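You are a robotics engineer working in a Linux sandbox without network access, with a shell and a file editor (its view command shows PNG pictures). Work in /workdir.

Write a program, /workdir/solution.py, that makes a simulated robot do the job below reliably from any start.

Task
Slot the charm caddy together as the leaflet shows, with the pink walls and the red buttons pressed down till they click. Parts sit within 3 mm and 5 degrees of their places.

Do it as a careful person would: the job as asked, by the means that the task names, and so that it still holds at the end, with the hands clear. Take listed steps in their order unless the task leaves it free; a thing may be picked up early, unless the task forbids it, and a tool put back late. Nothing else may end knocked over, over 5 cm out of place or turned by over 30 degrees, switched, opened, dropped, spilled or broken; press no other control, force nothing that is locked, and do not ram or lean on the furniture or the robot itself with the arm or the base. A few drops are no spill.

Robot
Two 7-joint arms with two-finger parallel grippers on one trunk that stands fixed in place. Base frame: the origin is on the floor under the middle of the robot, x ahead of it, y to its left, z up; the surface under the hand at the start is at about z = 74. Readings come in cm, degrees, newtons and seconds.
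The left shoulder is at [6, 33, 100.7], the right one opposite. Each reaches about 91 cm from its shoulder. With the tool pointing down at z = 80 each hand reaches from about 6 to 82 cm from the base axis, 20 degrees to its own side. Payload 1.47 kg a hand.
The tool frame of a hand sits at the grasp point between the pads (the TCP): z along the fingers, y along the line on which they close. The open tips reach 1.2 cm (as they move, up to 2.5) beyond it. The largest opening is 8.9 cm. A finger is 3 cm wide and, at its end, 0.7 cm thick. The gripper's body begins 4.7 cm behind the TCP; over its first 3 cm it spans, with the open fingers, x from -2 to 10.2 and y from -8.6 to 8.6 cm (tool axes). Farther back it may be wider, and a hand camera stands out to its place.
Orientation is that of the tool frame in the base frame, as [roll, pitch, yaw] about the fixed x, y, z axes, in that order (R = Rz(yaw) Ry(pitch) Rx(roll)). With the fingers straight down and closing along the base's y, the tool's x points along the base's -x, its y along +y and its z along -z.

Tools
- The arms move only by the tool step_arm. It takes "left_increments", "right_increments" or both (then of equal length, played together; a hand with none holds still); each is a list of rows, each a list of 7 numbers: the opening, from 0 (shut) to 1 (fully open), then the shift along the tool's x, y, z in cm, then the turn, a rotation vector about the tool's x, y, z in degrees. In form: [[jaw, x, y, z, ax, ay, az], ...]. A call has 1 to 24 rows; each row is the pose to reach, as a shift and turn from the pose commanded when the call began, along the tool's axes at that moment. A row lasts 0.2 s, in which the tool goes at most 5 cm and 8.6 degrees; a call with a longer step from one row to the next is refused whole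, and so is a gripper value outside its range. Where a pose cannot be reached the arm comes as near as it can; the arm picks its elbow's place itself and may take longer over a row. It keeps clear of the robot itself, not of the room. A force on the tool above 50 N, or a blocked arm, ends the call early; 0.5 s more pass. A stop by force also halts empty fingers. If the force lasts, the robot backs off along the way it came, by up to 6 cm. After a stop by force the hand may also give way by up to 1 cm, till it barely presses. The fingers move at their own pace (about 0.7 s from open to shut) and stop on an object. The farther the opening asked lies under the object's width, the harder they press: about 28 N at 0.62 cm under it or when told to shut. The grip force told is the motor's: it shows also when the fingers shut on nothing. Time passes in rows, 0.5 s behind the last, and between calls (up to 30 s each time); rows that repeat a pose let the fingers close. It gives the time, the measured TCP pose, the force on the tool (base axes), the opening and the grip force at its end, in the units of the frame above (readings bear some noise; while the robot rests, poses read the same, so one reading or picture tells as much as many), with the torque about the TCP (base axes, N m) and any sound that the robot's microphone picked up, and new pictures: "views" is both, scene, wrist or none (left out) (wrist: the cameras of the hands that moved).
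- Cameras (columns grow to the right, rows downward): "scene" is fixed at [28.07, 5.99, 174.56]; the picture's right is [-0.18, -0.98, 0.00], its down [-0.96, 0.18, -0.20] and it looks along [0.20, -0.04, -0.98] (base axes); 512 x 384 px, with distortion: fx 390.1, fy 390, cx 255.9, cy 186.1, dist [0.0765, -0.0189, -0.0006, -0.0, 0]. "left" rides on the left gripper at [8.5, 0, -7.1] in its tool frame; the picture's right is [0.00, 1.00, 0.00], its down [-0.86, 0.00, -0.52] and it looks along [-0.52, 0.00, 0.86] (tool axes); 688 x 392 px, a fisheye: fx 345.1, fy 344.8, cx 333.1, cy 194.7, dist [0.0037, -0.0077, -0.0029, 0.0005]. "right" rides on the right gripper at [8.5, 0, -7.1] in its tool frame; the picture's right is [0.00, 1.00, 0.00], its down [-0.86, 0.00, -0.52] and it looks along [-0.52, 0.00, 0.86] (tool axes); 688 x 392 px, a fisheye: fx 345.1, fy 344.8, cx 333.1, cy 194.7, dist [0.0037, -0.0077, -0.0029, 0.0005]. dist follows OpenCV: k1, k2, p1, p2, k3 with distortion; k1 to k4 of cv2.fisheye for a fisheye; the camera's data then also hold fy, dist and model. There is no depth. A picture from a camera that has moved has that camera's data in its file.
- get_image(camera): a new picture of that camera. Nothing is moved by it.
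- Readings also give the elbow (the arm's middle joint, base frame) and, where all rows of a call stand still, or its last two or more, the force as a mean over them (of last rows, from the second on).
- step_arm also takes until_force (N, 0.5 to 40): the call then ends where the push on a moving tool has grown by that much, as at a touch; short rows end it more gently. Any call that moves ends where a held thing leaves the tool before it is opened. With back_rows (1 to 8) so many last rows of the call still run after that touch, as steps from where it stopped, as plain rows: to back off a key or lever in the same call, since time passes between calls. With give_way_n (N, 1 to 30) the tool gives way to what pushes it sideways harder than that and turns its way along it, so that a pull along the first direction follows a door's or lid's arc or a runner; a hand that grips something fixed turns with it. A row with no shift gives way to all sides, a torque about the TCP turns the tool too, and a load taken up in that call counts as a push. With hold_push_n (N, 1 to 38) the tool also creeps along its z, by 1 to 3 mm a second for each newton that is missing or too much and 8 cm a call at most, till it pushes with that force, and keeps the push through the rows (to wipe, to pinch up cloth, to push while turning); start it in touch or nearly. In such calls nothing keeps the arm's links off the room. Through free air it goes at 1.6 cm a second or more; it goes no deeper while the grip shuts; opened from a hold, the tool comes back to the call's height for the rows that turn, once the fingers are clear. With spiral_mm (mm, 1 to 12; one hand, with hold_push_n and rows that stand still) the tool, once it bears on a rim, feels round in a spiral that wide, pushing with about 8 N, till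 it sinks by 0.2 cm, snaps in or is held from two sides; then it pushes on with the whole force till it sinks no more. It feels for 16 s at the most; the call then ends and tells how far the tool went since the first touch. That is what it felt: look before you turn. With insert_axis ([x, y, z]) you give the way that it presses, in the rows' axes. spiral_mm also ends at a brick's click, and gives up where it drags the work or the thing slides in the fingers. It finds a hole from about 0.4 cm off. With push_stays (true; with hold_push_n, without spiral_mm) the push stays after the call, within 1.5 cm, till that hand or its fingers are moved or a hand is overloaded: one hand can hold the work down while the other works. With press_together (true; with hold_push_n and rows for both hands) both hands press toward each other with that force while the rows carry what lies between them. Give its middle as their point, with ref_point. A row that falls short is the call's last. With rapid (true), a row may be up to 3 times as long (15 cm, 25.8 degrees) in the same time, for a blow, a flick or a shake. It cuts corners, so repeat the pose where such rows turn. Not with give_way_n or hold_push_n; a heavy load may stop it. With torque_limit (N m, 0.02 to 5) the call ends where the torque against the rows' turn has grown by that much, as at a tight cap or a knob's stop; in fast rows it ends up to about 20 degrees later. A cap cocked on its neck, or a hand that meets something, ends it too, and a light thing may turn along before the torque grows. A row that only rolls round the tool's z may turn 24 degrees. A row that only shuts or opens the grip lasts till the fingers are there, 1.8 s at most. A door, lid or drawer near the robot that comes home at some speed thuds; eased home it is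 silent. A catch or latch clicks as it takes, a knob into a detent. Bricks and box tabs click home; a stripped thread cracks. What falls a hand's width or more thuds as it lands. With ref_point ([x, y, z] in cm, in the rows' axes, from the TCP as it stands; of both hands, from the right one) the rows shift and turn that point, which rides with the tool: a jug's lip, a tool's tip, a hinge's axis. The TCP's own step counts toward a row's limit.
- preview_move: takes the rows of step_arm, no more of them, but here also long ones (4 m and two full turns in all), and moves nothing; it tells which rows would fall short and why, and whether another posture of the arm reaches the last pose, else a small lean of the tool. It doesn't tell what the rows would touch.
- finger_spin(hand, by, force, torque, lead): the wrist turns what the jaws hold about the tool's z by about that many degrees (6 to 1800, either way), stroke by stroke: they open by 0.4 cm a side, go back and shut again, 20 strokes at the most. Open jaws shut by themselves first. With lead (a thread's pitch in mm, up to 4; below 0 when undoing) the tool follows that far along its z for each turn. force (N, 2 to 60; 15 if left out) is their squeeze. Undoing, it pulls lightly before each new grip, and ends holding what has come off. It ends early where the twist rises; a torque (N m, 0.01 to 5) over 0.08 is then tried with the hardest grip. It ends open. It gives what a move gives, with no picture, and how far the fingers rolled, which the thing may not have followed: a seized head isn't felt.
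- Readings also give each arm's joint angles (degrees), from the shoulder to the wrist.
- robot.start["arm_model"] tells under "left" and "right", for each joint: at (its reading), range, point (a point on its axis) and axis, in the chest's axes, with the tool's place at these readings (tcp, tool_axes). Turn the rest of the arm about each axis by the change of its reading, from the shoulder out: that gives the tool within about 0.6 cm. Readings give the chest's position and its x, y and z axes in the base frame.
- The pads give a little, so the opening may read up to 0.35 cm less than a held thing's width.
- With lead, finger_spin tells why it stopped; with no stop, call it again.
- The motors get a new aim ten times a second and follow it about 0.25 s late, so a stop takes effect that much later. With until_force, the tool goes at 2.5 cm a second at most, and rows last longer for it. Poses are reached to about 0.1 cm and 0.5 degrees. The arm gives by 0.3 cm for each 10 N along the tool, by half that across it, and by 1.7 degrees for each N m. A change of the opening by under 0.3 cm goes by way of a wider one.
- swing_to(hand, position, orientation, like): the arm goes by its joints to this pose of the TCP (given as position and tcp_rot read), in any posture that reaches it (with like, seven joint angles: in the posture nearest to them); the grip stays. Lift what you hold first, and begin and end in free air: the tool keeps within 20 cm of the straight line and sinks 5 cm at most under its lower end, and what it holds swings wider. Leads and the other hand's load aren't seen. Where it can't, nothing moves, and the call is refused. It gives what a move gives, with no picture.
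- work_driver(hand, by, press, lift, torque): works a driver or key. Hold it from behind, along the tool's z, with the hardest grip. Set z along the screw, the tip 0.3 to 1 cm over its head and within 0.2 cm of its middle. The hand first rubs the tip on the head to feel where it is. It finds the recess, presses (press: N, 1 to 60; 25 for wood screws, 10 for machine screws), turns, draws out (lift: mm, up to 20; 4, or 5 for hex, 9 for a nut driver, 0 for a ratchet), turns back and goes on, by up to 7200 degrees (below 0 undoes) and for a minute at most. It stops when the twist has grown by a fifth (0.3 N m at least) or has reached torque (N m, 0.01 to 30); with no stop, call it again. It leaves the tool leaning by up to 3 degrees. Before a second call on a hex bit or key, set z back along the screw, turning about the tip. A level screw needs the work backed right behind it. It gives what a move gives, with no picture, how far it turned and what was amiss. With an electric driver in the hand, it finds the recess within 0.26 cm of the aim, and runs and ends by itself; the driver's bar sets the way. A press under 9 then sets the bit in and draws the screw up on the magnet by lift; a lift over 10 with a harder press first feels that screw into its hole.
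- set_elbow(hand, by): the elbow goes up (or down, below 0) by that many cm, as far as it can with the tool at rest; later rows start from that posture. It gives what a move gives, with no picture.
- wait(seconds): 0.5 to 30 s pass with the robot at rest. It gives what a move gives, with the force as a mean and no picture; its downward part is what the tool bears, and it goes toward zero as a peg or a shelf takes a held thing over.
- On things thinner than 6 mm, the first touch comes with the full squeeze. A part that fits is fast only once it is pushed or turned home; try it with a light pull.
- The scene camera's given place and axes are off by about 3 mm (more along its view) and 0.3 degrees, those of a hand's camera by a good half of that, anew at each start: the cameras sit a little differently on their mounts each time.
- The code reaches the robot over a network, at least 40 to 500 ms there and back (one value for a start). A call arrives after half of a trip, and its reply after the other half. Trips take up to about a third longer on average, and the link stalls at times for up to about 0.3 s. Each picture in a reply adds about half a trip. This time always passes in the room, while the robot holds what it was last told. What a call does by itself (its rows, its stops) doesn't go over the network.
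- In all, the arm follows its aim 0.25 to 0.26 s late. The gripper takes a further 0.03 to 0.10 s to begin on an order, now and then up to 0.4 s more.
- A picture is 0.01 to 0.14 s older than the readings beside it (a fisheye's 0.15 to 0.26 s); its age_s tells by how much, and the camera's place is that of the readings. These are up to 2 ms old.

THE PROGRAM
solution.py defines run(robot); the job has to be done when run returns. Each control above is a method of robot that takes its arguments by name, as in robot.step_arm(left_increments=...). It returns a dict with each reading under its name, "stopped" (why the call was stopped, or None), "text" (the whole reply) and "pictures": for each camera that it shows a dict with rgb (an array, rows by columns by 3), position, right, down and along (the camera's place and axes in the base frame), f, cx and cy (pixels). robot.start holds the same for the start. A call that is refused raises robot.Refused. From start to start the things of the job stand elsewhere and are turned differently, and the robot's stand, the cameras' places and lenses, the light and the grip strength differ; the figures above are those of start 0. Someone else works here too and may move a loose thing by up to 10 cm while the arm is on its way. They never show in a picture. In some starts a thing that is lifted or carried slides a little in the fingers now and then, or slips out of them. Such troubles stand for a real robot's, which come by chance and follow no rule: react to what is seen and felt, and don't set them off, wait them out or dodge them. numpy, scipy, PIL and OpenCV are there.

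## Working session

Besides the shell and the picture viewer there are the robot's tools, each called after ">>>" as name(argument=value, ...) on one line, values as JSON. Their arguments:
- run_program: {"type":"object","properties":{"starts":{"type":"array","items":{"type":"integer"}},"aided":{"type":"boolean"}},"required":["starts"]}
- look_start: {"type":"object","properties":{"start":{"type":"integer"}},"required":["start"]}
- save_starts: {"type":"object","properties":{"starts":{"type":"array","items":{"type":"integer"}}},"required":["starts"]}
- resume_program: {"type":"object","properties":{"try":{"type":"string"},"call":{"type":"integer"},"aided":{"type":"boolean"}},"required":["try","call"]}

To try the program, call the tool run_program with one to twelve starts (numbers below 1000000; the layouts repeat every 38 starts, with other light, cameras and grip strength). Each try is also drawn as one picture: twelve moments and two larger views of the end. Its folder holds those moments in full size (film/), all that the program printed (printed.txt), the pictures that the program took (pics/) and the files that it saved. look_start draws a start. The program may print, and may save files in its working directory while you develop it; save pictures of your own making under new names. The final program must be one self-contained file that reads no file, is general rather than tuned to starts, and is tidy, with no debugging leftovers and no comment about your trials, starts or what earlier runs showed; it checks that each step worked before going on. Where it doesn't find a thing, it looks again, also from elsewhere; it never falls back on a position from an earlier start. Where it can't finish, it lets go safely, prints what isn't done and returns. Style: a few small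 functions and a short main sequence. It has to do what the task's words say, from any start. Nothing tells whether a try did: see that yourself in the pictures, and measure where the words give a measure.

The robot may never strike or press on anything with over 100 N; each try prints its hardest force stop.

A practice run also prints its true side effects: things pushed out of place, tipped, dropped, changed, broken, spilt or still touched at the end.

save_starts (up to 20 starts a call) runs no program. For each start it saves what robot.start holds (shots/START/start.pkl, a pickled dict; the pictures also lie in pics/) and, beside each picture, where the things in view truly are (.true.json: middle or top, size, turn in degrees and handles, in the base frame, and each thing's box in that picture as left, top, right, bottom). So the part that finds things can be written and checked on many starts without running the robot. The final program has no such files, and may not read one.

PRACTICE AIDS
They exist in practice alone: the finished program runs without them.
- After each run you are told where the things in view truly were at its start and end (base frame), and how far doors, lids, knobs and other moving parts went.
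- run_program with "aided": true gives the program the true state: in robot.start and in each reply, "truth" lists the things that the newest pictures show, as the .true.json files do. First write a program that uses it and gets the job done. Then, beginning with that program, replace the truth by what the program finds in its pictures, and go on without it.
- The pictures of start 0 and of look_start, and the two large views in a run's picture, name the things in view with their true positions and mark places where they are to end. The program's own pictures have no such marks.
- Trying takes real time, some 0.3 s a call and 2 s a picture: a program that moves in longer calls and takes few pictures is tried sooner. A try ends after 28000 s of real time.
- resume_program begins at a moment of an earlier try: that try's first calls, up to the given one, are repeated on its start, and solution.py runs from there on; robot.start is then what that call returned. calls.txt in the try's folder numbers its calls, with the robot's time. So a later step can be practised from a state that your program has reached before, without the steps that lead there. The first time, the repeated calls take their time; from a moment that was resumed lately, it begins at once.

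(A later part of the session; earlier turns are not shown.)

```bash
cd /workdir && cat src/b_vision.py
```

```text
# ---------------------------------------------------------------- seeing

HUES = {"red": (0, 10, 0.25), "yellow": (58, 18, 0.42), "green": (125, 28, 0.14),
        "teal": (178, 20, 0.16), "blue": (224, 20, 0.22), "pink": (334, 15, 0.16)}
WORK_AREA = np.array([[26.0, -52.0], [92.0, 56.0]])


class View:
    """A picture with its camera; mount corrects the camera's given pose."""

    def __init__(self, picture, mount=None):
        self.picture = picture
        self.given = pose(picture["position"])
        self.given[:3, :3] = np.transpose([picture[k] for k in ("right", "down", "along")])
        self.camera = self.given if mount is None else self.given @ mount
        rgb = picture["rgb"].astype(np.float32) / 255
        value = rgb.max(2)
        grey = rgb[(value > 0.25) & (value < 0.96) & (np.ptp(rgb, axis=2) < 0.2 * value)]
        if len(grey) > 500:
            rgb /= np.median(grey / grey.mean(1, keepdims=True), 0)
        self.hue, self.saturation, self.value = cv2.split(cv2.cvtColor(rgb, cv2.COLOR_RGB2HSV))
        self.size = np.array(self.hue.shape[::-1])
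        self.ignored = np.zeros(self.hue.shape, np.uint8)
        self._chroma = {}

    def project(self, points, camera=None):
        p, k = self.picture, self.picture["dist"]
        local = apply(inv(self.camera if camera is None else camera), points)
        r = norm(local[..., :2]) + 1e-9
        t = np.arctan2(r, local[..., 2])
        if p["model"] == "fisheye":
            t = np.minimum(t, 1.6)
            radius = t * np.polyval([k[3], k[2], k[1], k[0], 1], t * t)
        else:
            t = np.tan(np.minimum(t, 0.95))
            radius = t * np.polyval([k[4], k[1], k[0], 1], t * t)
        return local[..., :2] * (radius / r)[..., None] * [p["f"], p["fy"]] + [p["cx"], p["cy"]]

    def on_plane(self, pixel, z):
        """Where a pixel's ray meets the level z."""
        p = self.picture
        offset = (np.asarray(pixel) - [p["cx"], p["cy"]]) / [p["f"], p["fy"]]
        t = np.linspace(0, 1.4, 60)
        rays = np.stack([np.sin(t), 0 * t, np.cos(t)], 1)
        t = np.interp(norm(offset), (self.project(rays, np.eye(4))[:, 0] - p["cx"]) / p["f"], t)
        ray = self.camera[:3, :3] @ np.append(unit(offset) * np.sin(t), np.cos(t))
        return self.camera[:3, 3] + ray * (z - self.camera[2, 3]) / min(ray[2], -1e-3)

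    def shows(self, pixels, margin=2):
        return np.all((pixels >= margin) & (pixels < self.size - 1 - margin), axis=-1)

    def chroma(self, colour):
        """How strongly each pixel has one of the kit's colours."""
        if colour not in self._chroma:
            hue, width, _ = HUES[colour]
            off = np.abs((self.hue - hue + 180) % 360 - 180)
            self._chroma[colour] = np.clip((width - off) / 5 + 0.5, 0, 1) * self.saturation * self.value
        return self._chroma[colour]

    def mask(self, colour):
        return self.chroma(colour) > np.maximum(0.06, HUES[colour][2] * self.value)

    def outline(self, parts):
        """The pixels that the parts cover."""
        image = np.zeros(self.hue.shape, np.uint8)
        for part in parts:
            faces = []
            for sign in (1, -1):
                rings = [apply(part.T, ring + sign * part.shape.half) for ring in part.shape.rings]
                rings = [np.maximum(ring, [-np.inf, -np.inf, part.above]) for ring in rings]
                faces.append([np.rint(self.project(ring) * 8).astype(np.int32) for ring in rings])
                cv2.fillPoly(image, faces[-1], 1, shift=3)
            for a, b in zip(*faces):
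                for quad in np.stack([a, np.roll(a, 1, 0), np.roll(b, 1, 0), b], 1):
                    cv2.fillConvexPoly(image, quad, 1, shift=3)
        return image

    def ignoring(self, parts):
        """The same view, without the edges on and around some parts."""
        view = copy(self)
        view.ignored = cv2.dilate(self.outline(parts), np.ones((5, 5)))
        return view

    def edges(self, part, reach):
        """Points of a part's silhouette, the pixels where its colour ends near them, and the normals there."""
        shape, local = part.shape, apply(inv(part.T), self.camera[:3, 3])
        sight = local - shape.points
        rim = np.sum(sight * shape.faces_a, 1) * np.sum(sight * shape.faces_b, 1) < 0
        points = apply(part.T, shape.points)
        pixels = self.project(points)
        rim &= self.shows(pixels, 4) & (points[:, 2] > part.above)
        points, pixels = points[rim], pixels[rim]
        if not len(points):
            return points, pixels, pixels

        def seen(direction):
            return self.project(points + 0.02 * direction[rim] @ part.T[:3, :3].T) - pixels

        normals = unit(seen(shape.tangents))[:, ::-1] * [1, -1]
        normals *= np.sign(np.sum(normals * seen(shape.faces_a + shape.faces_b), 1))[:, None]
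        steps = np.arange(-reach - 2, reach + 2.1, 0.5)
        line = (pixels[:, None] + normals[:, None] * steps[:, None]).astype(np.float32)
        profile = cv2.remap(self.chroma(shape.colour), line, None, cv2.INTER_LINEAR, borderMode=cv2.BORDER_REPLICATE)
        inside, outside = profile[:, :-8], profile[:, 8:]
        fall = profile[:, 3:-5] - profile[:, 5:-3]
        merit = fall / (inside + 0.05) * (inside > 0.07) * (outside < 0.35 * inside)
        merit *= np.exp(-0.5 * (steps[4:-4] / reach) ** 2)
        best, rows = merit.argmax(1), np.arange(len(points))
        window = profile[rows[:, None], best[:, None] + np.arange(9)]
        share = np.clip((window - window[:, -1:]) / (window[:, :1] - window[:, -1:] + 1e-6), 0, 1)
        offset = steps[best] + 0.5 * (share.sum(1) - 0.5)
        pixels = pixels + normals * offset[:, None]
        good = (merit[rows, best] > 0.08) & (ndimage.map_coordinates(self.ignored, pixels.T[::-1], order=0) == 0)
        return points[good], pixels[good], normals[good]


def coloured(parts, colour=None):
    return [part for part in parts if part.shape.colour and colour in (None, part.shape.colour)]


def rim_of(view, parts):
    """The parts' pixels and a thin band around them."""
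    body = view.outline(parts)
    width = int(np.clip(np.sqrt(body.sum()) / 10, 2, 6))
    band = cv2.dilate(body, np.ones((3, 3)), iterations=width + 1) - cv2.dilate(body, np.ones((3, 3)))
    return body > 0, band > 0


def match(parts, view, others=()):
    """Near 1 where the view shows the parts as posed; None if they are hidden."""
    counts = np.zeros(5)
    for colour in {part.shape.colour for part in coloured(parts)}:
        lead, mask = coloured(parts, colour), view.mask(colour)
        body, band = rim_of(view, lead)
        clear = (view.value > 0.16) & (view.outline([p for p in coloured([*parts, *others]) if p not in lead]) == 0)
        clear = (clear | body & mask) & (view.ignored == 0)
        hits = clear & mask
        counts += [np.sum(area) for area in (body, body & clear, body & hits, band & clear, band & hits)]
    whole, inside, inside_hits, outside, outside_hits = counts
    return None if inside < max(12, 0.2 * whole) else inside_hits / inside - outside_hits / max(1, outside)


def edge_gaps(found, reach, motion, mount=None):
    """How far, in pixels, the model's edges lie from those found in the pictures; stray ones count for less."""
    gaps = []
    for view, points, pixels, normals in found:
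        camera = view.camera if mount is None else view.given @ mount
        gaps.append(np.sum((view.project(apply(motion, points), camera) - pixels) * normals, 1))
    gaps, scale = np.concatenate(gaps), max(0.6, reach / 3)
    return scale * np.sign(gaps) * np.sqrt(np.log1p((gaps / scale) ** 2))


LEVEL = (30, 30, 0, 0, 0, 90)


def fit(parts, views, reaches=(10, 5, 2.5, 2), play=LEVEL):
    """Move the parts as one until their edges lie on the pictures' edges; returns how many do.

    play: how far they may shift along and turn about the first part's axes.
    """
    free = np.flatnonzero(play[:5] if parts[0].shape is BUTTON else play)
    spread, moved, close = np.array(play, float)[free], np.zeros(len(free)), 0
    for reach in reaches:
        frame = parts[0].T
        found = [(view, *view.edges(part, reach)) for view in views for part in coloured(parts)]
        if sum(len(item[1]) for item in found) < 10:
            return 0

        def motion(values):
            return frame @ twist(values @ np.eye(6)[free]) @ inv(frame)

        result = least_squares(lambda x: np.append(edge_gaps(found, reach, motion(x)), (moved + x) / spread),
                               0 * moved, max_nfev=15, ftol=1e-4)
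        moved, close = moved + result.x, int(np.sum(np.abs(result.fun[:-len(free)]) < 0.7))
        move_group(parts, motion(result.x))
    return close


def fit_mount(parts, views):
    """Find how a hand's camera sits from several views of some parts; also returns the share of edges that agree."""
    mount = np.zeros(6)
    for reach in (12, 6, 3, 2, 2):
        frame = parts[0].T
        found = [(view, *view.edges(part, reach)) for view in views for part in coloured(parts)]

        def motion(x):
            return frame @ pose((x[6], x[7], 0), x[8]) @ inv(frame)

        result = least_squares(lambda x: np.append(edge_gaps(found, reach, motion(x), twist(x)) + x[9], x[:6] / 0.1),
                               np.append(mount, np.zeros(4)), max_nfev=20, ftol=1e-4)
        mount = result.x[:6]
        move_group(parts, motion(result.x))
        for view in views:
            view.camera = view.given @ twist(mount)
    return twist(mount), np.mean(np.abs(result.fun) < 0.7)


def search(group, view):
    """Look for a group all over a view; returns the motions that may take it there."""
    trial = copies(group)
    shape = group[0].shape
    lead = coloured(trial, shape.colour)
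    middle = np.mean([part.place for part in lead], 0)
    level = (max(lead[0].above, middle[2]) + middle[2] + shape.height) / 2
    mask = view.mask(shape.colour)
    _, _, stats, centres = cv2.connectedComponentsWithStats(mask.astype(np.uint8))
    found = []

    def put(place, yaw):
        for part, real in zip(trial, group):
            part.T = pose(place * [1, 1, 0], yaw) @ shifted(real.T, -middle * [1, 1, 0])

    for area, centre in zip(stats[1:, 4], centres[1:]):
        seed = view.on_plane(centre, level)
        if area < 10 or np.any(seed[:2] < WORK_AREA[0]) or np.any(seed[:2] > WORK_AREA[1]):
            continue
        put(seed, 0)
        if not 0.08 < area / (view.outline(lead).sum() + 1) < 8:
            continue
        guesses = []
        for yaw in [0] if shape is BUTTON else range(-84, 90, 12):
            put(seed, yaw)
            body, band = rim_of(view, lead)
            if not body.any() or not band.any():
                continue
            x, y, w, h = cv2.boundingRect((body | band).astype(np.uint8))
            kernel = (body / body.sum() - band / band.sum())[y:y + h, x:x + w].astype(np.float32)
            pad = max(w, h) // 2
            window = np.pad(mask, pad)[y:y + h + 2 * pad, x:x + w + 2 * pad].astype(np.float32)
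            _, merit, _, at = cv2.minMaxLoc(cv2.matchTemplate(window, kernel, cv2.TM_CCORR))
            guesses.append((merit, view.on_plane(centre + at - pad, level), yaw))
        merit, place, yaw = max(guesses, key=lambda guess: guess[0], default=(0, None, 0))
        if merit > 0.25:
            put(place, yaw)
            scale = 25 / max(25, norm(place - view.camera[:3, 3]))
            fit(trial, [view], (2 + round(12 * scale), 2 + round(4 * scale), 2))
            found.append(trial[0].T @ inv(group[0].T))
    return found


def find(group, views, others):
    """Put a group where the views together show it best; False if they don't show it."""
    best, best_merit = None, 0.45
    for motion in [motion for view in views for motion in search(group, view)]:
        trial = copies(group, motion)
        if any(other.shape is trial[0].shape and norm((other.place - trial[0].place)[:2]) < 1.5 for other in others):
            continue
        merits = []
        for view in views:
            seen = copies(trial)
            fit(seen, [view], (4, 2), (0.5, 0.5, 0, 0, 0, 2))
            merits.append(match(seen, view, others))
        merits = sorted(merit for merit in merits if merit is not None)[-2:]
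        merit = np.sum(merits) / (len(merits) + 0.15) if merits else 0
        if merit > best_merit:
            best, best_merit = motion, merit
    if best is not None:
        move_group(group, best)
        fit(group, views, (4, 2))
    return best is not None


def likely_poses(shape, views, near, relief, rng):
    """Poses near a place in which a part would fill its colour's patches, from a random search."""
    images = [np.where(view.ignored, 0.4, view.mask(shape.colour)) for view in views]

    def seen(points):
        return sum(ndimage.map_coordinates(image, np.moveaxis(view.project(points), -1, 0)[::-1], order=0, cval=0.4)
                   for view, image in zip(views, images))

    grid = np.mgrid[-24:24:0.8, -24:24:0.8, 0.4:15:0.8].reshape(3, -1).T + [*near[:2], TABLE]
    radius = norm(shape.corners - shape.middle).max()
    grid = grid[grid[:, 2] < np.maximum(TABLE, relief.heights(grid)[:, -1]) + radius + 1]
    votes = seen(grid)
    weights = np.exp(1.5 * votes) * (votes >= 0.6 * votes.max())
    places = rng.choice(grid, 9000, p=weights / weights.sum())
    rolls = rng.choice([0, 45, 90, 90, 135] if shape.standing else [0], len(places))
    turns = Rotation.from_euler("xz", np.stack([rolls, rng.uniform(0, 360, len(places))], 1), degrees=True)
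    rim = rng.permutation(len(shape.points))[:50]
    outline = (shape.points[rim] - shape.middle) * (shape.half == 0)
    for spread in (1.0, 0.8, 0.6, 0.4, 0.25, 0.15):
        probes = outline + np.multiply.outer([-1, 1], shape.faces_a[rim]) * min(0.35 + spread, shape.height / 2)
        values = seen(np.einsum("nij,skj->nski", turns.as_matrix(), probes) + places[:, None, None]).mean(2)
        best = np.argsort(values[:, 1] - values[:, 0])[:round(60 * spread)]
        found = [twist([*place, *turn]) @ pose(-shape.middle)
                 for place, turn in zip(places[best], turns[best].as_rotvec(degrees=True))]
        best = np.repeat(best, 2000 // len(best))
        steps = rng.normal(size=(len(best), 6)) * rng.uniform(0, spread, (len(best), 1)) * tumble(shape)
        places = places[best] + steps[:, :3] / 2
        turns = turns[best] * Rotation.from_rotvec(steps[:, 3:] / 2, degrees=True)
    return found


def tumble(shape):
    """How far a fallen part's pose is in doubt."""
    return 3, 3, 3, 30 * shape.standing, 30 * (shape is not BUTTON), 30


def in_rack(part, others):
    return any(not rack.shape.colour and np.all(np.abs(apply(inv(rack.T), part.middle)[:2]) < rack.shape.extent)
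               for rack in others)


def supported(part, relief):
    """Whether a part rests on the table or on other parts, unlike its pictures on the leaflet."""
    points = apply(part.T, part.shape.points)
    return part.middle[2] > TABLE - 0.5 and min(points[:, 2].min() - TABLE, relief.clearance(points)) < 1.5


def find_fallen(part, views, others, places):
    """Put a part that may lie anyhow, near one of some places, where the views show it; False if they don't."""
    views = [view.ignoring(coloured(others, part.shape.colour)) for view in views]
    best, best_merit, relief, rng = None, 0.5, Relief(others), np.random.default_rng(0)
    guesses = [T for near in 2 * places for T in likely_poses(part.shape, views, near, relief, rng)[::4]]
    if part.shape is BAR:
        guesses += [T @ pose(BAR.middle, roll=90) @ pose(-BAR.middle) for T in guesses]
    for T in [part.T] + guesses:
        trial = Part(part.shape, T)
        trial.above = TABLE + 3 if trial.shape.standing and T[2, 2] > 0.6 and in_rack(trial, others) else 0
        fit([trial], views, (8, 4, 2), tumble(part.shape))
        merits = sorted(merit for merit in (match([trial], view, others) for view in views) if merit is not None)
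        merits = merits[len(merits) // 3:]
        if sum(merits) / (len(merits) + 0.3) > best_merit and supported(trial, relief):
            best, best_merit = trial, sum(merits) / (len(merits) + 0.3)
    if best:
        part.T, part.above = best.T, best.above
    return best is not None


def hollowness(button, views):
    """How much darker than its rim the middle of a button's foot looks; None if no view shows the foot."""
    ring = np.array([(np.cos(a), np.sin(a), 0) for a in np.radians(range(0, 360, 30))])
    contrasts = []
    for view in views:
        inner, outer = [view.project(apply(button.T, np.vstack([r * ring for r in radii])))
                        for radii in ((0.1, 0.25), (0.6, 0.75))]
        if unit(button.place - view.camera[:3, 3]) @ button.T[:3, 2] > 0.35 and view.shows(outer).all():
            inner, outer = [ndimage.map_coordinates(view.value, pixels.T[::-1], order=1) for pixels in (inner, outer)]
            contrasts.append(1 - np.percentile(inner, 30) / (np.median(outer) + 0.01))
    return np.median(contrasts) if contrasts else None


def read_attitude(button, views):
    """Tell from close views whether a button stands, lies on its side or lies on its head."""
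    trials = [Part(BUTTON, pose(button.middle, yaw, 0, roll) @ pose(-BUTTON.middle))
              for yaw, roll in [(0, 0)] + [(yaw, 90) for yaw in range(0, 180, 10)]]
    best = max(trials, key=lambda trial: fit([trial], views, (4, 2), (1, 1, 1, 0, 0, 0)) * (1 + 0.1 * trial.upright))
    ends = [best, Part(BUTTON, best.T @ pose(2 * BUTTON.middle, roll=180))]
    contrasts = [hollowness(end, views) for end in ends]
    button.T = ends[np.argmax([0.2 if contrast is None else contrast for contrast in contrasts])].T
```

```bash
cd /workdir && cat src/a_geom.py; cat dev/debug.py
```

```text
"""Slot the charm caddy together: long walls, divider, end walls, handle bar, buttons.

Lengths are in cm, angles in degrees, poses are 4 x 4 matrices in the base frame.
A part's frame has its origin at the middle of its foot, x along it and z up.
"""
from collections import namedtuple
from contextlib import suppress
from copy import copy
from functools import lru_cache
from itertools import product

import cv2
import numpy as np
from scipy import ndimage
from scipy.optimize import least_squares
from scipy.spatial import KDTree
from scipy.spatial.transform import Rotation

TABLE = 74.0
UP = np.array([0.0, 0.0, 1.0])


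class Trouble(Exception):
    """A step did not work out."""


class Dropped(Trouble):
    """The held part has left the fingers."""

    def __init__(self, arm, part):
        super().__init__(f"the {part.shape.name} slipped out of the fingers")
        self.arm = arm


# ---------------------------------------------------------------- poses

def pose(place=(0, 0, 0), yaw=0.0, pitch=0.0, roll=0.0):
    T = np.eye(4)
    T[:3, :3] = Rotation.from_euler("xyz", [roll, pitch, yaw], degrees=True).as_matrix()
    T[:3, 3] = place
    return T


def apply(T, points):
    return np.asarray(points, float) @ T[:3, :3].T + T[:3, 3]


def shifted(T, by):
    T = T.copy()
    T[:3, 3] += by
    return T


def inv(T):
    return np.linalg.inv(T)


def yaw_of(T):
    return np.degrees(np.arctan2(-T[0, 1], T[1, 1]))


def turn_of(T):
    return Rotation.from_matrix(T[:3, :3]).as_rotvec(degrees=True)


def twist(values):
    """The pose of a shift and a rotation vector."""
    T = pose(values[:3])
    T[:3, :3] = Rotation.from_rotvec(values[3:6], degrees=True).as_matrix()
    return T


def norm(v, axis=-1):
    return np.linalg.norm(v, axis=axis)


def unit(v):
    return v / (norm(v)[..., None] + 1e-12)


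# ---------------------------------------------------------------- the kit

def mirrored(half):
    return list(half) + [(-u, v) for u, v in half[::-1] if u != 0]


def rounded(half_x, half_y, radius, centre=(0, 0), steps=5):
    ring = []
    for k, (sx, sy) in enumerate([(1, 1), (-1, 1), (-1, -1), (1, -1)]):
        for a in np.radians(90 * k + 90 * (np.arange(steps) + 0.5) / steps):
            ring.append((centre[0] + sx * (half_x - radius) + radius * np.cos(a),
                         centre[1] + sy * (half_y - radius) + radius * np.sin(a)))
    return ring


def subdivided(ring, step):
    ring = np.asarray(ring, float)
    return np.vstack([np.linspace(a, b, int(norm(b - a) / step) + 1, endpoint=False)
                      for a, b in zip(ring, np.roll(ring, -1, 0))])


def depth_in(ring, spot):
    """How far a spot lies inside a polygon."""
    return cv2.pointPolygonTest(np.float32(ring), (float(spot[0]), float(spot[1])), True)


class Shape:
    """A coloured plate: a counter-clockwise outline with holes, standing or lying."""

    def __init__(self, name, colour, outline, holes, thickness, standing):
        self.name, self.colour, self.thickness, self.standing = name, colour, thickness, standing
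        axes = np.array([[1.0, 0, 0], [0, 0, 1], [0, -1, 0]]) if standing else np.eye(3)
        lift = np.zeros(3) if standing else UP * thickness / 2
        rings = [outline] + [hole[::-1] for hole in holes]
        self.half = axes[2] * thickness / 2
        self.rings = [subdivided(ring, 1.5) @ axes[:2] + lift for ring in rings]
        self.corners = np.vstack([self.rings[0] + self.half, self.rings[0] - self.half])
        self.height = self.corners[:, 2].max()
        self.middle, self.extent = UP * self.height / 2, self.corners[:, :2].max(0)
        edges = [e for ring in rings for e in self._edges(np.asarray(ring) @ axes[:2] + lift)]
        self.points, self.tangents, self.faces_a, self.faces_b = np.array(edges).transpose(1, 0, 2)
        face = np.array([spot for spot in product(np.arange(-9, 13, 0.2), repeat=2) if depth_in(outline, spot) > 0])
        self.skin = np.vstack([self.points] + [face @ axes[:2] + lift + sign * self.half for sign in (1, -1)])

    def _edges(self, ring):
        """Points on the convex edges, each with its direction and its two faces' normals."""
        across = unit(self.half)
        for before, a, b in zip(np.roll(ring, 1, 0), ring, np.roll(ring, -1, 0)):
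            side, last = np.cross(unit(b - a), across), np.cross(unit(a - before), across)
            count = max(1, round(norm(b - a) / 0.25))
            for i, sign in product(range(count), (1, -1)):
                yield a + (b - a) * (i + 0.5) / count + sign * self.half, unit(b - a), side, sign * across
            if np.cross(last, side) @ across > 0:
                for s in np.linspace(-0.6, 0.6, 4):
                    yield a + s * self.half, across, last, side


def notch(x, mouth, end):
    return [(x + 0.36, mouth), (x + 0.36, end), (x - 0.36, end), (x - 0.36, mouth)]


CROSS_FOOT = notch(4.0, 0, 2.5)[::-1] + [(5.6, 0)]
HEART = mirrored([(0, 5.3), (1.05, 6.35), (1.2, 7.1), (0.95, 7.7), (0.5, 7.85), (0, 7.4)])
FLOOR = Shape("floor", "teal", rounded(9.0, 5.8, 0.8),
              [rounded(1.26, 0.36, 0.01, c, 1) for c in product((-3.6, 3.6), (-4.0, 4.0))], 1.0, False)
LONG_WALL = Shape("long wall", "pink", mirrored(
    [(2.4, 0.9), (2.4, 0), (4.8, 0), (4.8, 0.9), (8.8, 0.9), (8.8, 5.9)]
    + notch(7.2, 5.9, 3.4) + notch(0, 5.9, 3.4)[:2]), [], 0.6, True)
DIVIDER = Shape("divider", "yellow", mirrored(CROSS_FOOT + [(5.6, 5.0)]), [], 0.6, True)
END_WALL = Shape("end wall", "blue", mirrored(
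    CROSS_FOOT + [(5.6, 5.5), (1.4, 10.4), (0.3, 10.4), (0.3, 11.8), (0.1, 12.1)]), [HEART], 0.6, True)
BAR = Shape("handle bar", "green", rounded(8.8, 1.3, 1.2),
            [rounded(0.37, 0.37, 0.37, (x, 0), 2) for x in (-7.2, 7.2)], 1.0, False)
BUTTON = Shape("button", "red", rounded(1.0, 1.0, 1.0), [], 1.05, False)
BUTTON_DOME = 0.35
LONG_RACK = Shape("rack", None, rounded(7.5, 4.7, 0.01, steps=1), [], 3.0, False)
END_RACK = Shape("rack", None, rounded(6.0, 7.2, 0.01, steps=1), [], 3.0, False)


class Part:
    """A thing on the table. Its group lists what moves with it; under `above` it is hidden."""

    def __init__(self, shape, T, above=0.0):
        self.shape, self.T, self.above, self.group = shape, T, above, [self]
        self.handled, self.doubtful, self.failures = False, False, []

    @property
    def place(self):
        return self.T[:3, 3]

    @property
    def middle(self):
        return apply(self.T, self.shape.middle)

    @property
    def upright(self):
        return self.T[2, 2] > 0.75

    def join(self, group):
        self.group.remove(self)
        self.group = group
        group.append(self)


def grouped(*parts):
    for part in parts[1:]:
        part.join(parts[0].group)
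    return parts[0].group


def copies(parts, motion=np.eye(4)):
    return [Part(part.shape, motion @ part.T, part.above) for part in parts]


def move_group(group, motion):
    for part in group:
        part.T = motion @ part.T


class Relief:
    """Maps of how high some parts rise over each square millimetre, and within growing margins around it."""
    GROWTH = (1, 2, 2, 2, 3, 4, 5, 6)

    def __init__(self, parts):
        points = np.vstack([apply(part.T, part.shape.skin) for part in parts])
        self.origin = points[:, :2].min(0) - 3
        cells = ((points[:, :2] - self.origin) * 10).astype(int)
        self.last = cells.max(0) + 30
        tops = np.zeros(self.last + 1, np.float32)
        np.maximum.at(tops, tuple(cells.T), points[:, 2])
        maps = [cv2.morphologyEx(tops, cv2.MORPH_CLOSE, np.ones((7, 7)))]
        for radius in self.GROWTH:
            maps.append(cv2.dilate(maps[-1], cv2.getStructuringElement(cv2.MORPH_ELLIPSE, (2 * radius + 1,) * 2)))
        self.maps = np.dstack(maps[1:])

    def heights(self, points):
        return self.maps[tuple(np.clip((points[:, :2] - self.origin) * 10, 0, self.last).astype(int).T)]

    def clearance(self, points):
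        """How far the points keep from the parts; below 0 if they would come to rest on one well short."""
        over = 2 * (np.min(points[:, 2:] - self.heights(points), 0) + 0.3)
        if over[0] < 0:
            return max(over[0], -1)
        return np.hypot(np.cumsum(self.GROWTH) / 10 - 0.1, np.maximum(over, 0)).min()


# ---- development wrappers
import pickle, time, sys
np.set_printoptions(precision=2, suppress=True, linewidth=200)
SHOTS = []; HEARD = ['']
CELL = []
DEPTH = [0]
NAMES = {'caddy floor': FLOOR, 'long wall': LONG_WALL, 'divider': DIVIDER, 'end wall': END_WALL, 'handle bar': BAR, 'locking button': BUTTON}
TRUTH = [None]
def P(*a): print('%6.1f' % CELL[0].reply['clock'] + '  ' * DEPTH[0], *a, flush=True)
def desc(T): return '%s y%.1f' % (T[:3, 3], yaw_of(T))
def terr(part):
    T = [t for t in (TRUTH[0] or []) if NAMES.get(t['name']) is part.shape]
    if not T: return ''
    c = apply(part.T, part.shape.middle)
    t = min(T, key=lambda t: norm(t['centre'] - c))
    d = part.T[:3, :3].T @ (c - t['centre'])
    dy = (yaw_of(part.T) - t['yaw'] - (90 if part.shape in (DIVIDER, END_WALL) else 0) + 90) % 180 - 90
    return 'ERR[%s %s %.1f tilt%s]' % (part.shape.name, d, 0 if part.shape is BUTTON else dy, t['tilt'])
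def _wrap(name, after=None):
    f = globals()[name]
    def g(*a, **k):
        P('>', name, *[x.name if isinstance(x, (Arm, Shape)) else x.shape.name if isinstance(x, Part) else '' for x in a]); DEPTH[0] += 1
        try: r = f(*a, **k)
        finally: DEPTH[0] -= 1
        if after: P('<', name, after(r, *a))
        return r
    globals()[name] = g
def _post(name, after):
    f = globals()[name]
    def g(*a, **k):
        r = f(*a, **k); m = after(r, *a)
        if m is not None: P(name, m)
        return r
    globals()[name] = g
_init = Cell.__init__
def _i(self, robot): CELL.append(self); _init(self, robot)
Cell.__init__ = _i
def _pic(self, camera):
    self.call('get_image', camera=camera); r = self.reply; p = r['pictures'][camera]
    TRUTH[0] = r.get('truth')
    SHOTS.append(dict(tag='', cam=camera, pic=p, truth=r.get('truth'), clock=self.reply['clock'],
        parts=[(q.shape.name, q.T.copy(), q.above) for q in self.parts], placed=[self.parts.index(q) for q in self.floor.group],
        arms=[dict(T=a.T, mount=a.mount, held=a.held and self.parts.index(a.held), grip=a.grip, gap=a.read('finger_gap')) for a in self.arms], racks=[q.T for q in self.parts if not q.shape.colour]))
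    P('pic', len(SHOTS) - 1, camera, herr(self))
    return p
def herr(c): return ''.join(' held ' + terr(p) for p in c.carried())
Cell.picture = _pic
def tr(c):
    TRUTH[0] = c.reply.get('truth'); return herr(c)
_play = Arm.play
def _p(self, poses, **o):
    try: _play(self, poses, **o)
    except Dropped: P('DROPPED', self.T[:3, 3], self.cell.reply['stopped'], self.cell.reply.get('heard')); raise
    r = self.cell.reply; miss = inv(poses[-1]) @ self.T
    e, ea = norm(miss[:3, 3]), norm(turn_of(miss))
    flag = ('STOP(%s)' % r['stopped'][:90].split(': ', 1)[-1][:40] if r['stopped'] else 'SHORT' if e > 0.5 or ea > 1.5 else '')
    P('.', self.name[0], len(poses), self.T[:3, 3], 'y%.0f' % yaw_of(self.T), 'e%.2f/%.1f' % (e, ea), 'F', self.read('force'), 'g%.2f' % self.read('finger_gap'), 'J', np.round(self.read('joint angles')).astype(int), o or '', flag, HEARD[0], tr(self.cell))
    return r['stopped']
Arm.play = _p
_wrap('survey', lambda r, c, g: [(p.shape.name, desc(p.T), terr(p)) for p in c.parts])
_wrap('calibrate', lambda r, c, a: (a.mount[:3, 3], turn_of(a.mount), terr(c.floor)))
for n in ('slide', 'refind', 'install', 'bring_rack', 'return_rack', 'bring_floor'): _wrap(n)
_wrap('take_aim', lambda r, c, a, p, *x: str(r) + terr(p))
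_post('click_home', lambda r, c: '%s clicks %d' % (r, c.clicks))
_wrap('press', lambda r, *a: r[1])
_wrap('confirm', lambda r, *a: r)
_post('travel', lambda r, *a: None if r else 'STUCK')
_post('match', lambda r, p, *a: str(r) if sys._getframe(2).f_code.co_name == 'confirm' else None)
_post('grip', lambda r, *a: str(r))
_wrap('set_down'); _wrap('set_right'); _wrap('make_room', lambda r, *a: r); _wrap('hand_over', lambda r, *a: r)
_wrap('locate', lambda r, c, p, *a: '%s up %s above %s %s' % (p.middle, p.T[:3, 2], p.above, terr(p)))
_post('find_fallen', lambda r, p, *a: '%s %s tilt %.0f %s' % (r, p.middle, np.degrees(np.arccos(p.T[2, 2])), terr(p)))
_post('hollowness', lambda r, *a: str(r))
_post('free_place', lambda r, c, a, *x: desc(r) + ' tool ' + desc(r @ inv(a.grip)) + ' room %.1f' % room(pose(r[:3, 3], yaw_of(r))[None], a.held.shape, c.obstacles())[0])
_post('meeting', lambda r, c, g: 'giver %s taker %s lean %.0f' % (desc(r[0] @ inv(g.grip)), desc(r[0] @ r[1].T), lean_of(r[1].T)))
_post('lower', lambda r, *a: '%.2f' % r)
_post('lookout', lambda r, c, a, p, *x: desc(r) + ' facing %.2f apart %.0f' % (abs(unit(r[:2, 2]) @ p[:2, 1]), norm(a.footprint(r)[:, None] - c.other(a).footprint(c.other(a).T)).min()))
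_mg = measure_grip
def measure_grip(cell, arm, *v):
    g = arm.grip; _mg(cell, arm, *v); d = inv(g) @ arm.grip
    P('measure_grip', 'SLID %s %s' % (d[:3, 3], turn_of(d)) if norm(d - np.eye(4), None) > 1e-6 else 'same', herr(cell), terr(cell.floor))
_call = Cell.call
def _c(self, control, **a):
    self.reply = {**self.reply, 'heard': None}
    try: _call(self, control, **a)
    finally: HEARD[0] = self.reply.get('heard') or ''
    if HEARD[0] and control != 'step_arm': P('. heard', control, HEARD[0])
    if control in ('set_elbow', 'swing_to'): P(control, a['hand'], self.reply[a['hand'] + '_joint angles'], self.reply['stopped'])
    if control == 'wait': P(control, self.reply.get('left_mean force'), self.reply.get('right_mean force'))
    if control == 'get_image' and not SHOTS: P(sorted(self.robot.get_image(camera='scene')))
Cell.call = _c
_wrap('insert', lambda r, *a: r)
_post('choose', lambda r, c, p, *a: 'none' if r.arm is None else '%s %s cost %.1f lean %.0f open %.1f at %s in part %s goal %s' % (p.shape.name, r.arm.name, r.cost, lean_of(p.T @ r.grasp.T), r.grasp.opening, desc(p.T @ r.grasp.T), r.grasp.T[:3, 3], desc(r.goal @ r.grasp.T)))
_post('floor_goal', lambda r, c: desc(c.floor.T) + ' -> ' + desc(r) + ' cost %s' % floor_cost(c, np.array([c.floor.T, r])))
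_post('fit_mount', lambda r, *a: 'agree %.2f' % r[1])
_post('sighting', lambda r, c, a, g, *x: ('match %.2f ' % match(g, r, c.standing(g) + c.carried()) if r else 'NONE ') + desc(g[0].T) + ' ' + ' '.join(terr(p) for p in g[:2]))
_run = run
def run(robot):
    t = time.process_time()
    try: _run(robot)
    finally:
        pickle.dump(SHOTS, open('shots.pkl', 'wb')); print('cpu %.0f s, pictures %d' % (time.process_time() - t, len(SHOTS)))
```

View /workdir/v/a.png

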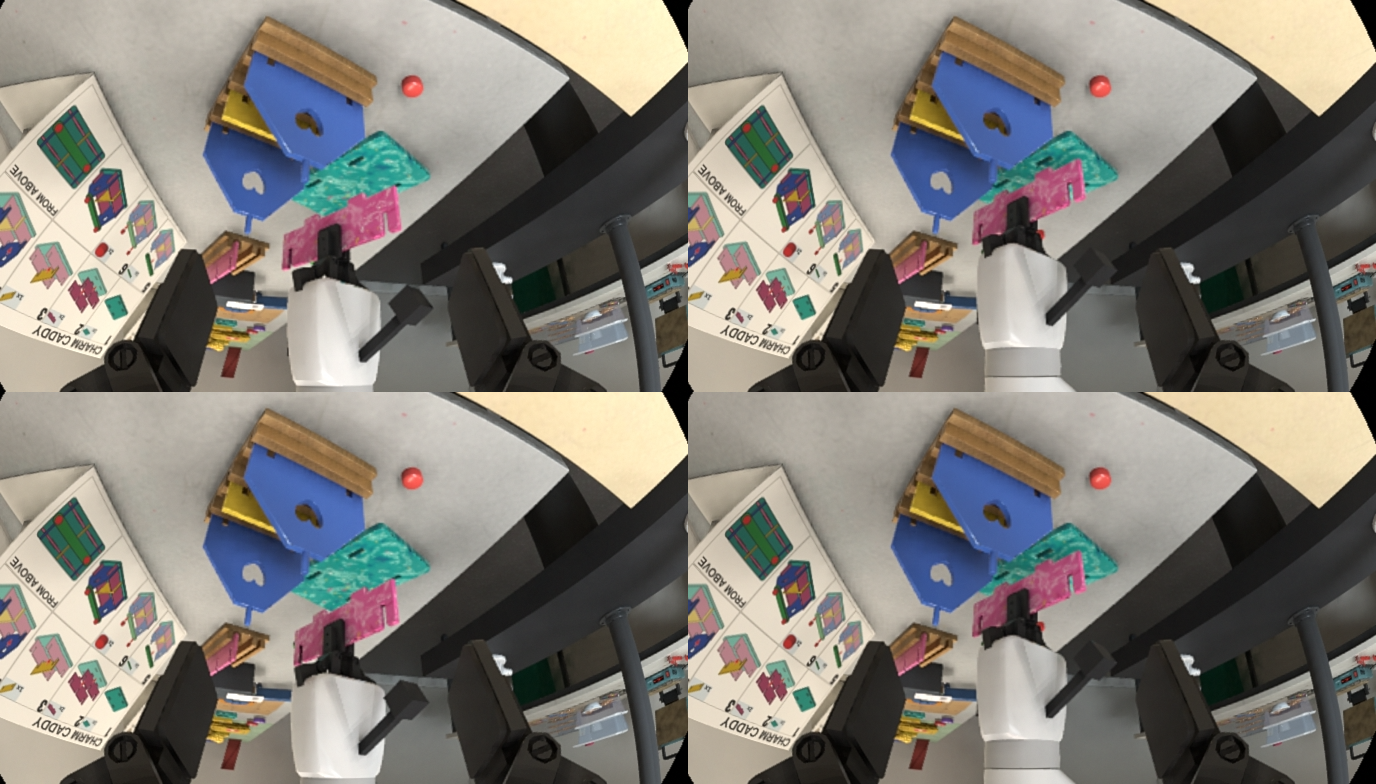

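```bash
cd /workdir && ls runs | tr '\n' ' ' | cut -c1-5000; echo; ls dev; nproc; cat build.sh
```

```text
003_start7 004_start0 005_start0 006_start0 007_start0 008_start31 009_start40 009_start43 009_start44 009_start45 009_start48 009_start50 009_start53 009_start57 009_start60 009_start63 009_start65 009_start66 010_start0 011_start0 011_start1 011_start10 011_start2 011_start22 011_start3 012_start0 012_start10 012_start2 012_start22 012_start3 012_start9 013_start0 013_start2 013_start3 013_start4 013_start5 013_start9 014_start11 014_start4 014_start5 014_start6 014_start7 014_start8 015_start12 015_start13 015_start14 015_start15 016_start12 016_start13 016_start14 016_start15 017_start12 017_start13 017_start14 017_start15 017_start16 017_start17 017_start18 017_start19 017_start20 017_start21 017_start23 017_start24 018_start21 018_start25 018_start26 019_start26 019_start27 019_start28 020_start26 020_start27 020_start28 020_start29 020_start30 020_start31 020_start32 020_start33 020_start34 020_start35 020_start36 020_start37 021_start29 022_start26 022_start37 023_start28 023_start32 023_start34 023_start36 024_start13 024_start14 024_start15 024_start22 024_start3 024_start32 025_start114 025_start115 025_start116 025_start117 025_start118 025_start119 025_start120 025_start121 025_start122 025_start123 025_start124 025_start125 026_start126 026_start127 026_start128 026_start129 026_start130 026_start131 026_start132 026_start133 026_start134 026_start135 026_start136 026_start137 027_start129 028_start15 028_start2 029_start138 029_start139 029_start140 029_start141 029_start142 029_start143 029_start144 029_start145 029_start146 029_start147 029_start148 029_start149 

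crop.py
data.py
debug.py
e1.py
e2.py
e3.py
e4.py
e5.py
final_025.py
geo.py
inject.py
lg.sh
lib.py
lib0.py
pz.py
rec.sh
sh.py
snd.py
sum.sh
t_bar.py
t_btn.py
t_fallen.py
t_grip.py
t_hand.py
t_hover.py
t_j6.py
t_loc.py
t_meet.py
t_mg.py
t_mg2.py
t_moved.py
t_plan.py
t_press.py
t_rec.py
t_search.py
t_slide.py
tries.py
variants.py
x_all.py
x_back.py
x_bar.py
x_drop.py
x_flip.py
x_pop.py
2
#!/bin/sh
# build.sh [final]  : final = without the development wrappers
cd /workdir; cat src/[a-z]_*.py > solution.py
[ "$1" = final ] || cat > /tmp/tail.py <<X


import io as _io, contextlib as _cl
_run2 = run
def run(robot):
    buf = open('log.txt', 'w')
    try:
        with _cl.redirect_stdout(buf): _run2(robot)
    finally:
        buf.close(); print(''.join(l for l in open('log.txt') if not l[:6].strip().replace('.', '').isdigit())[-300:])
X
[ "$1" = final ] || cat dev/debug.py /tmp/tail.py >> solution.py
python3 -m py_compile solution.py
```

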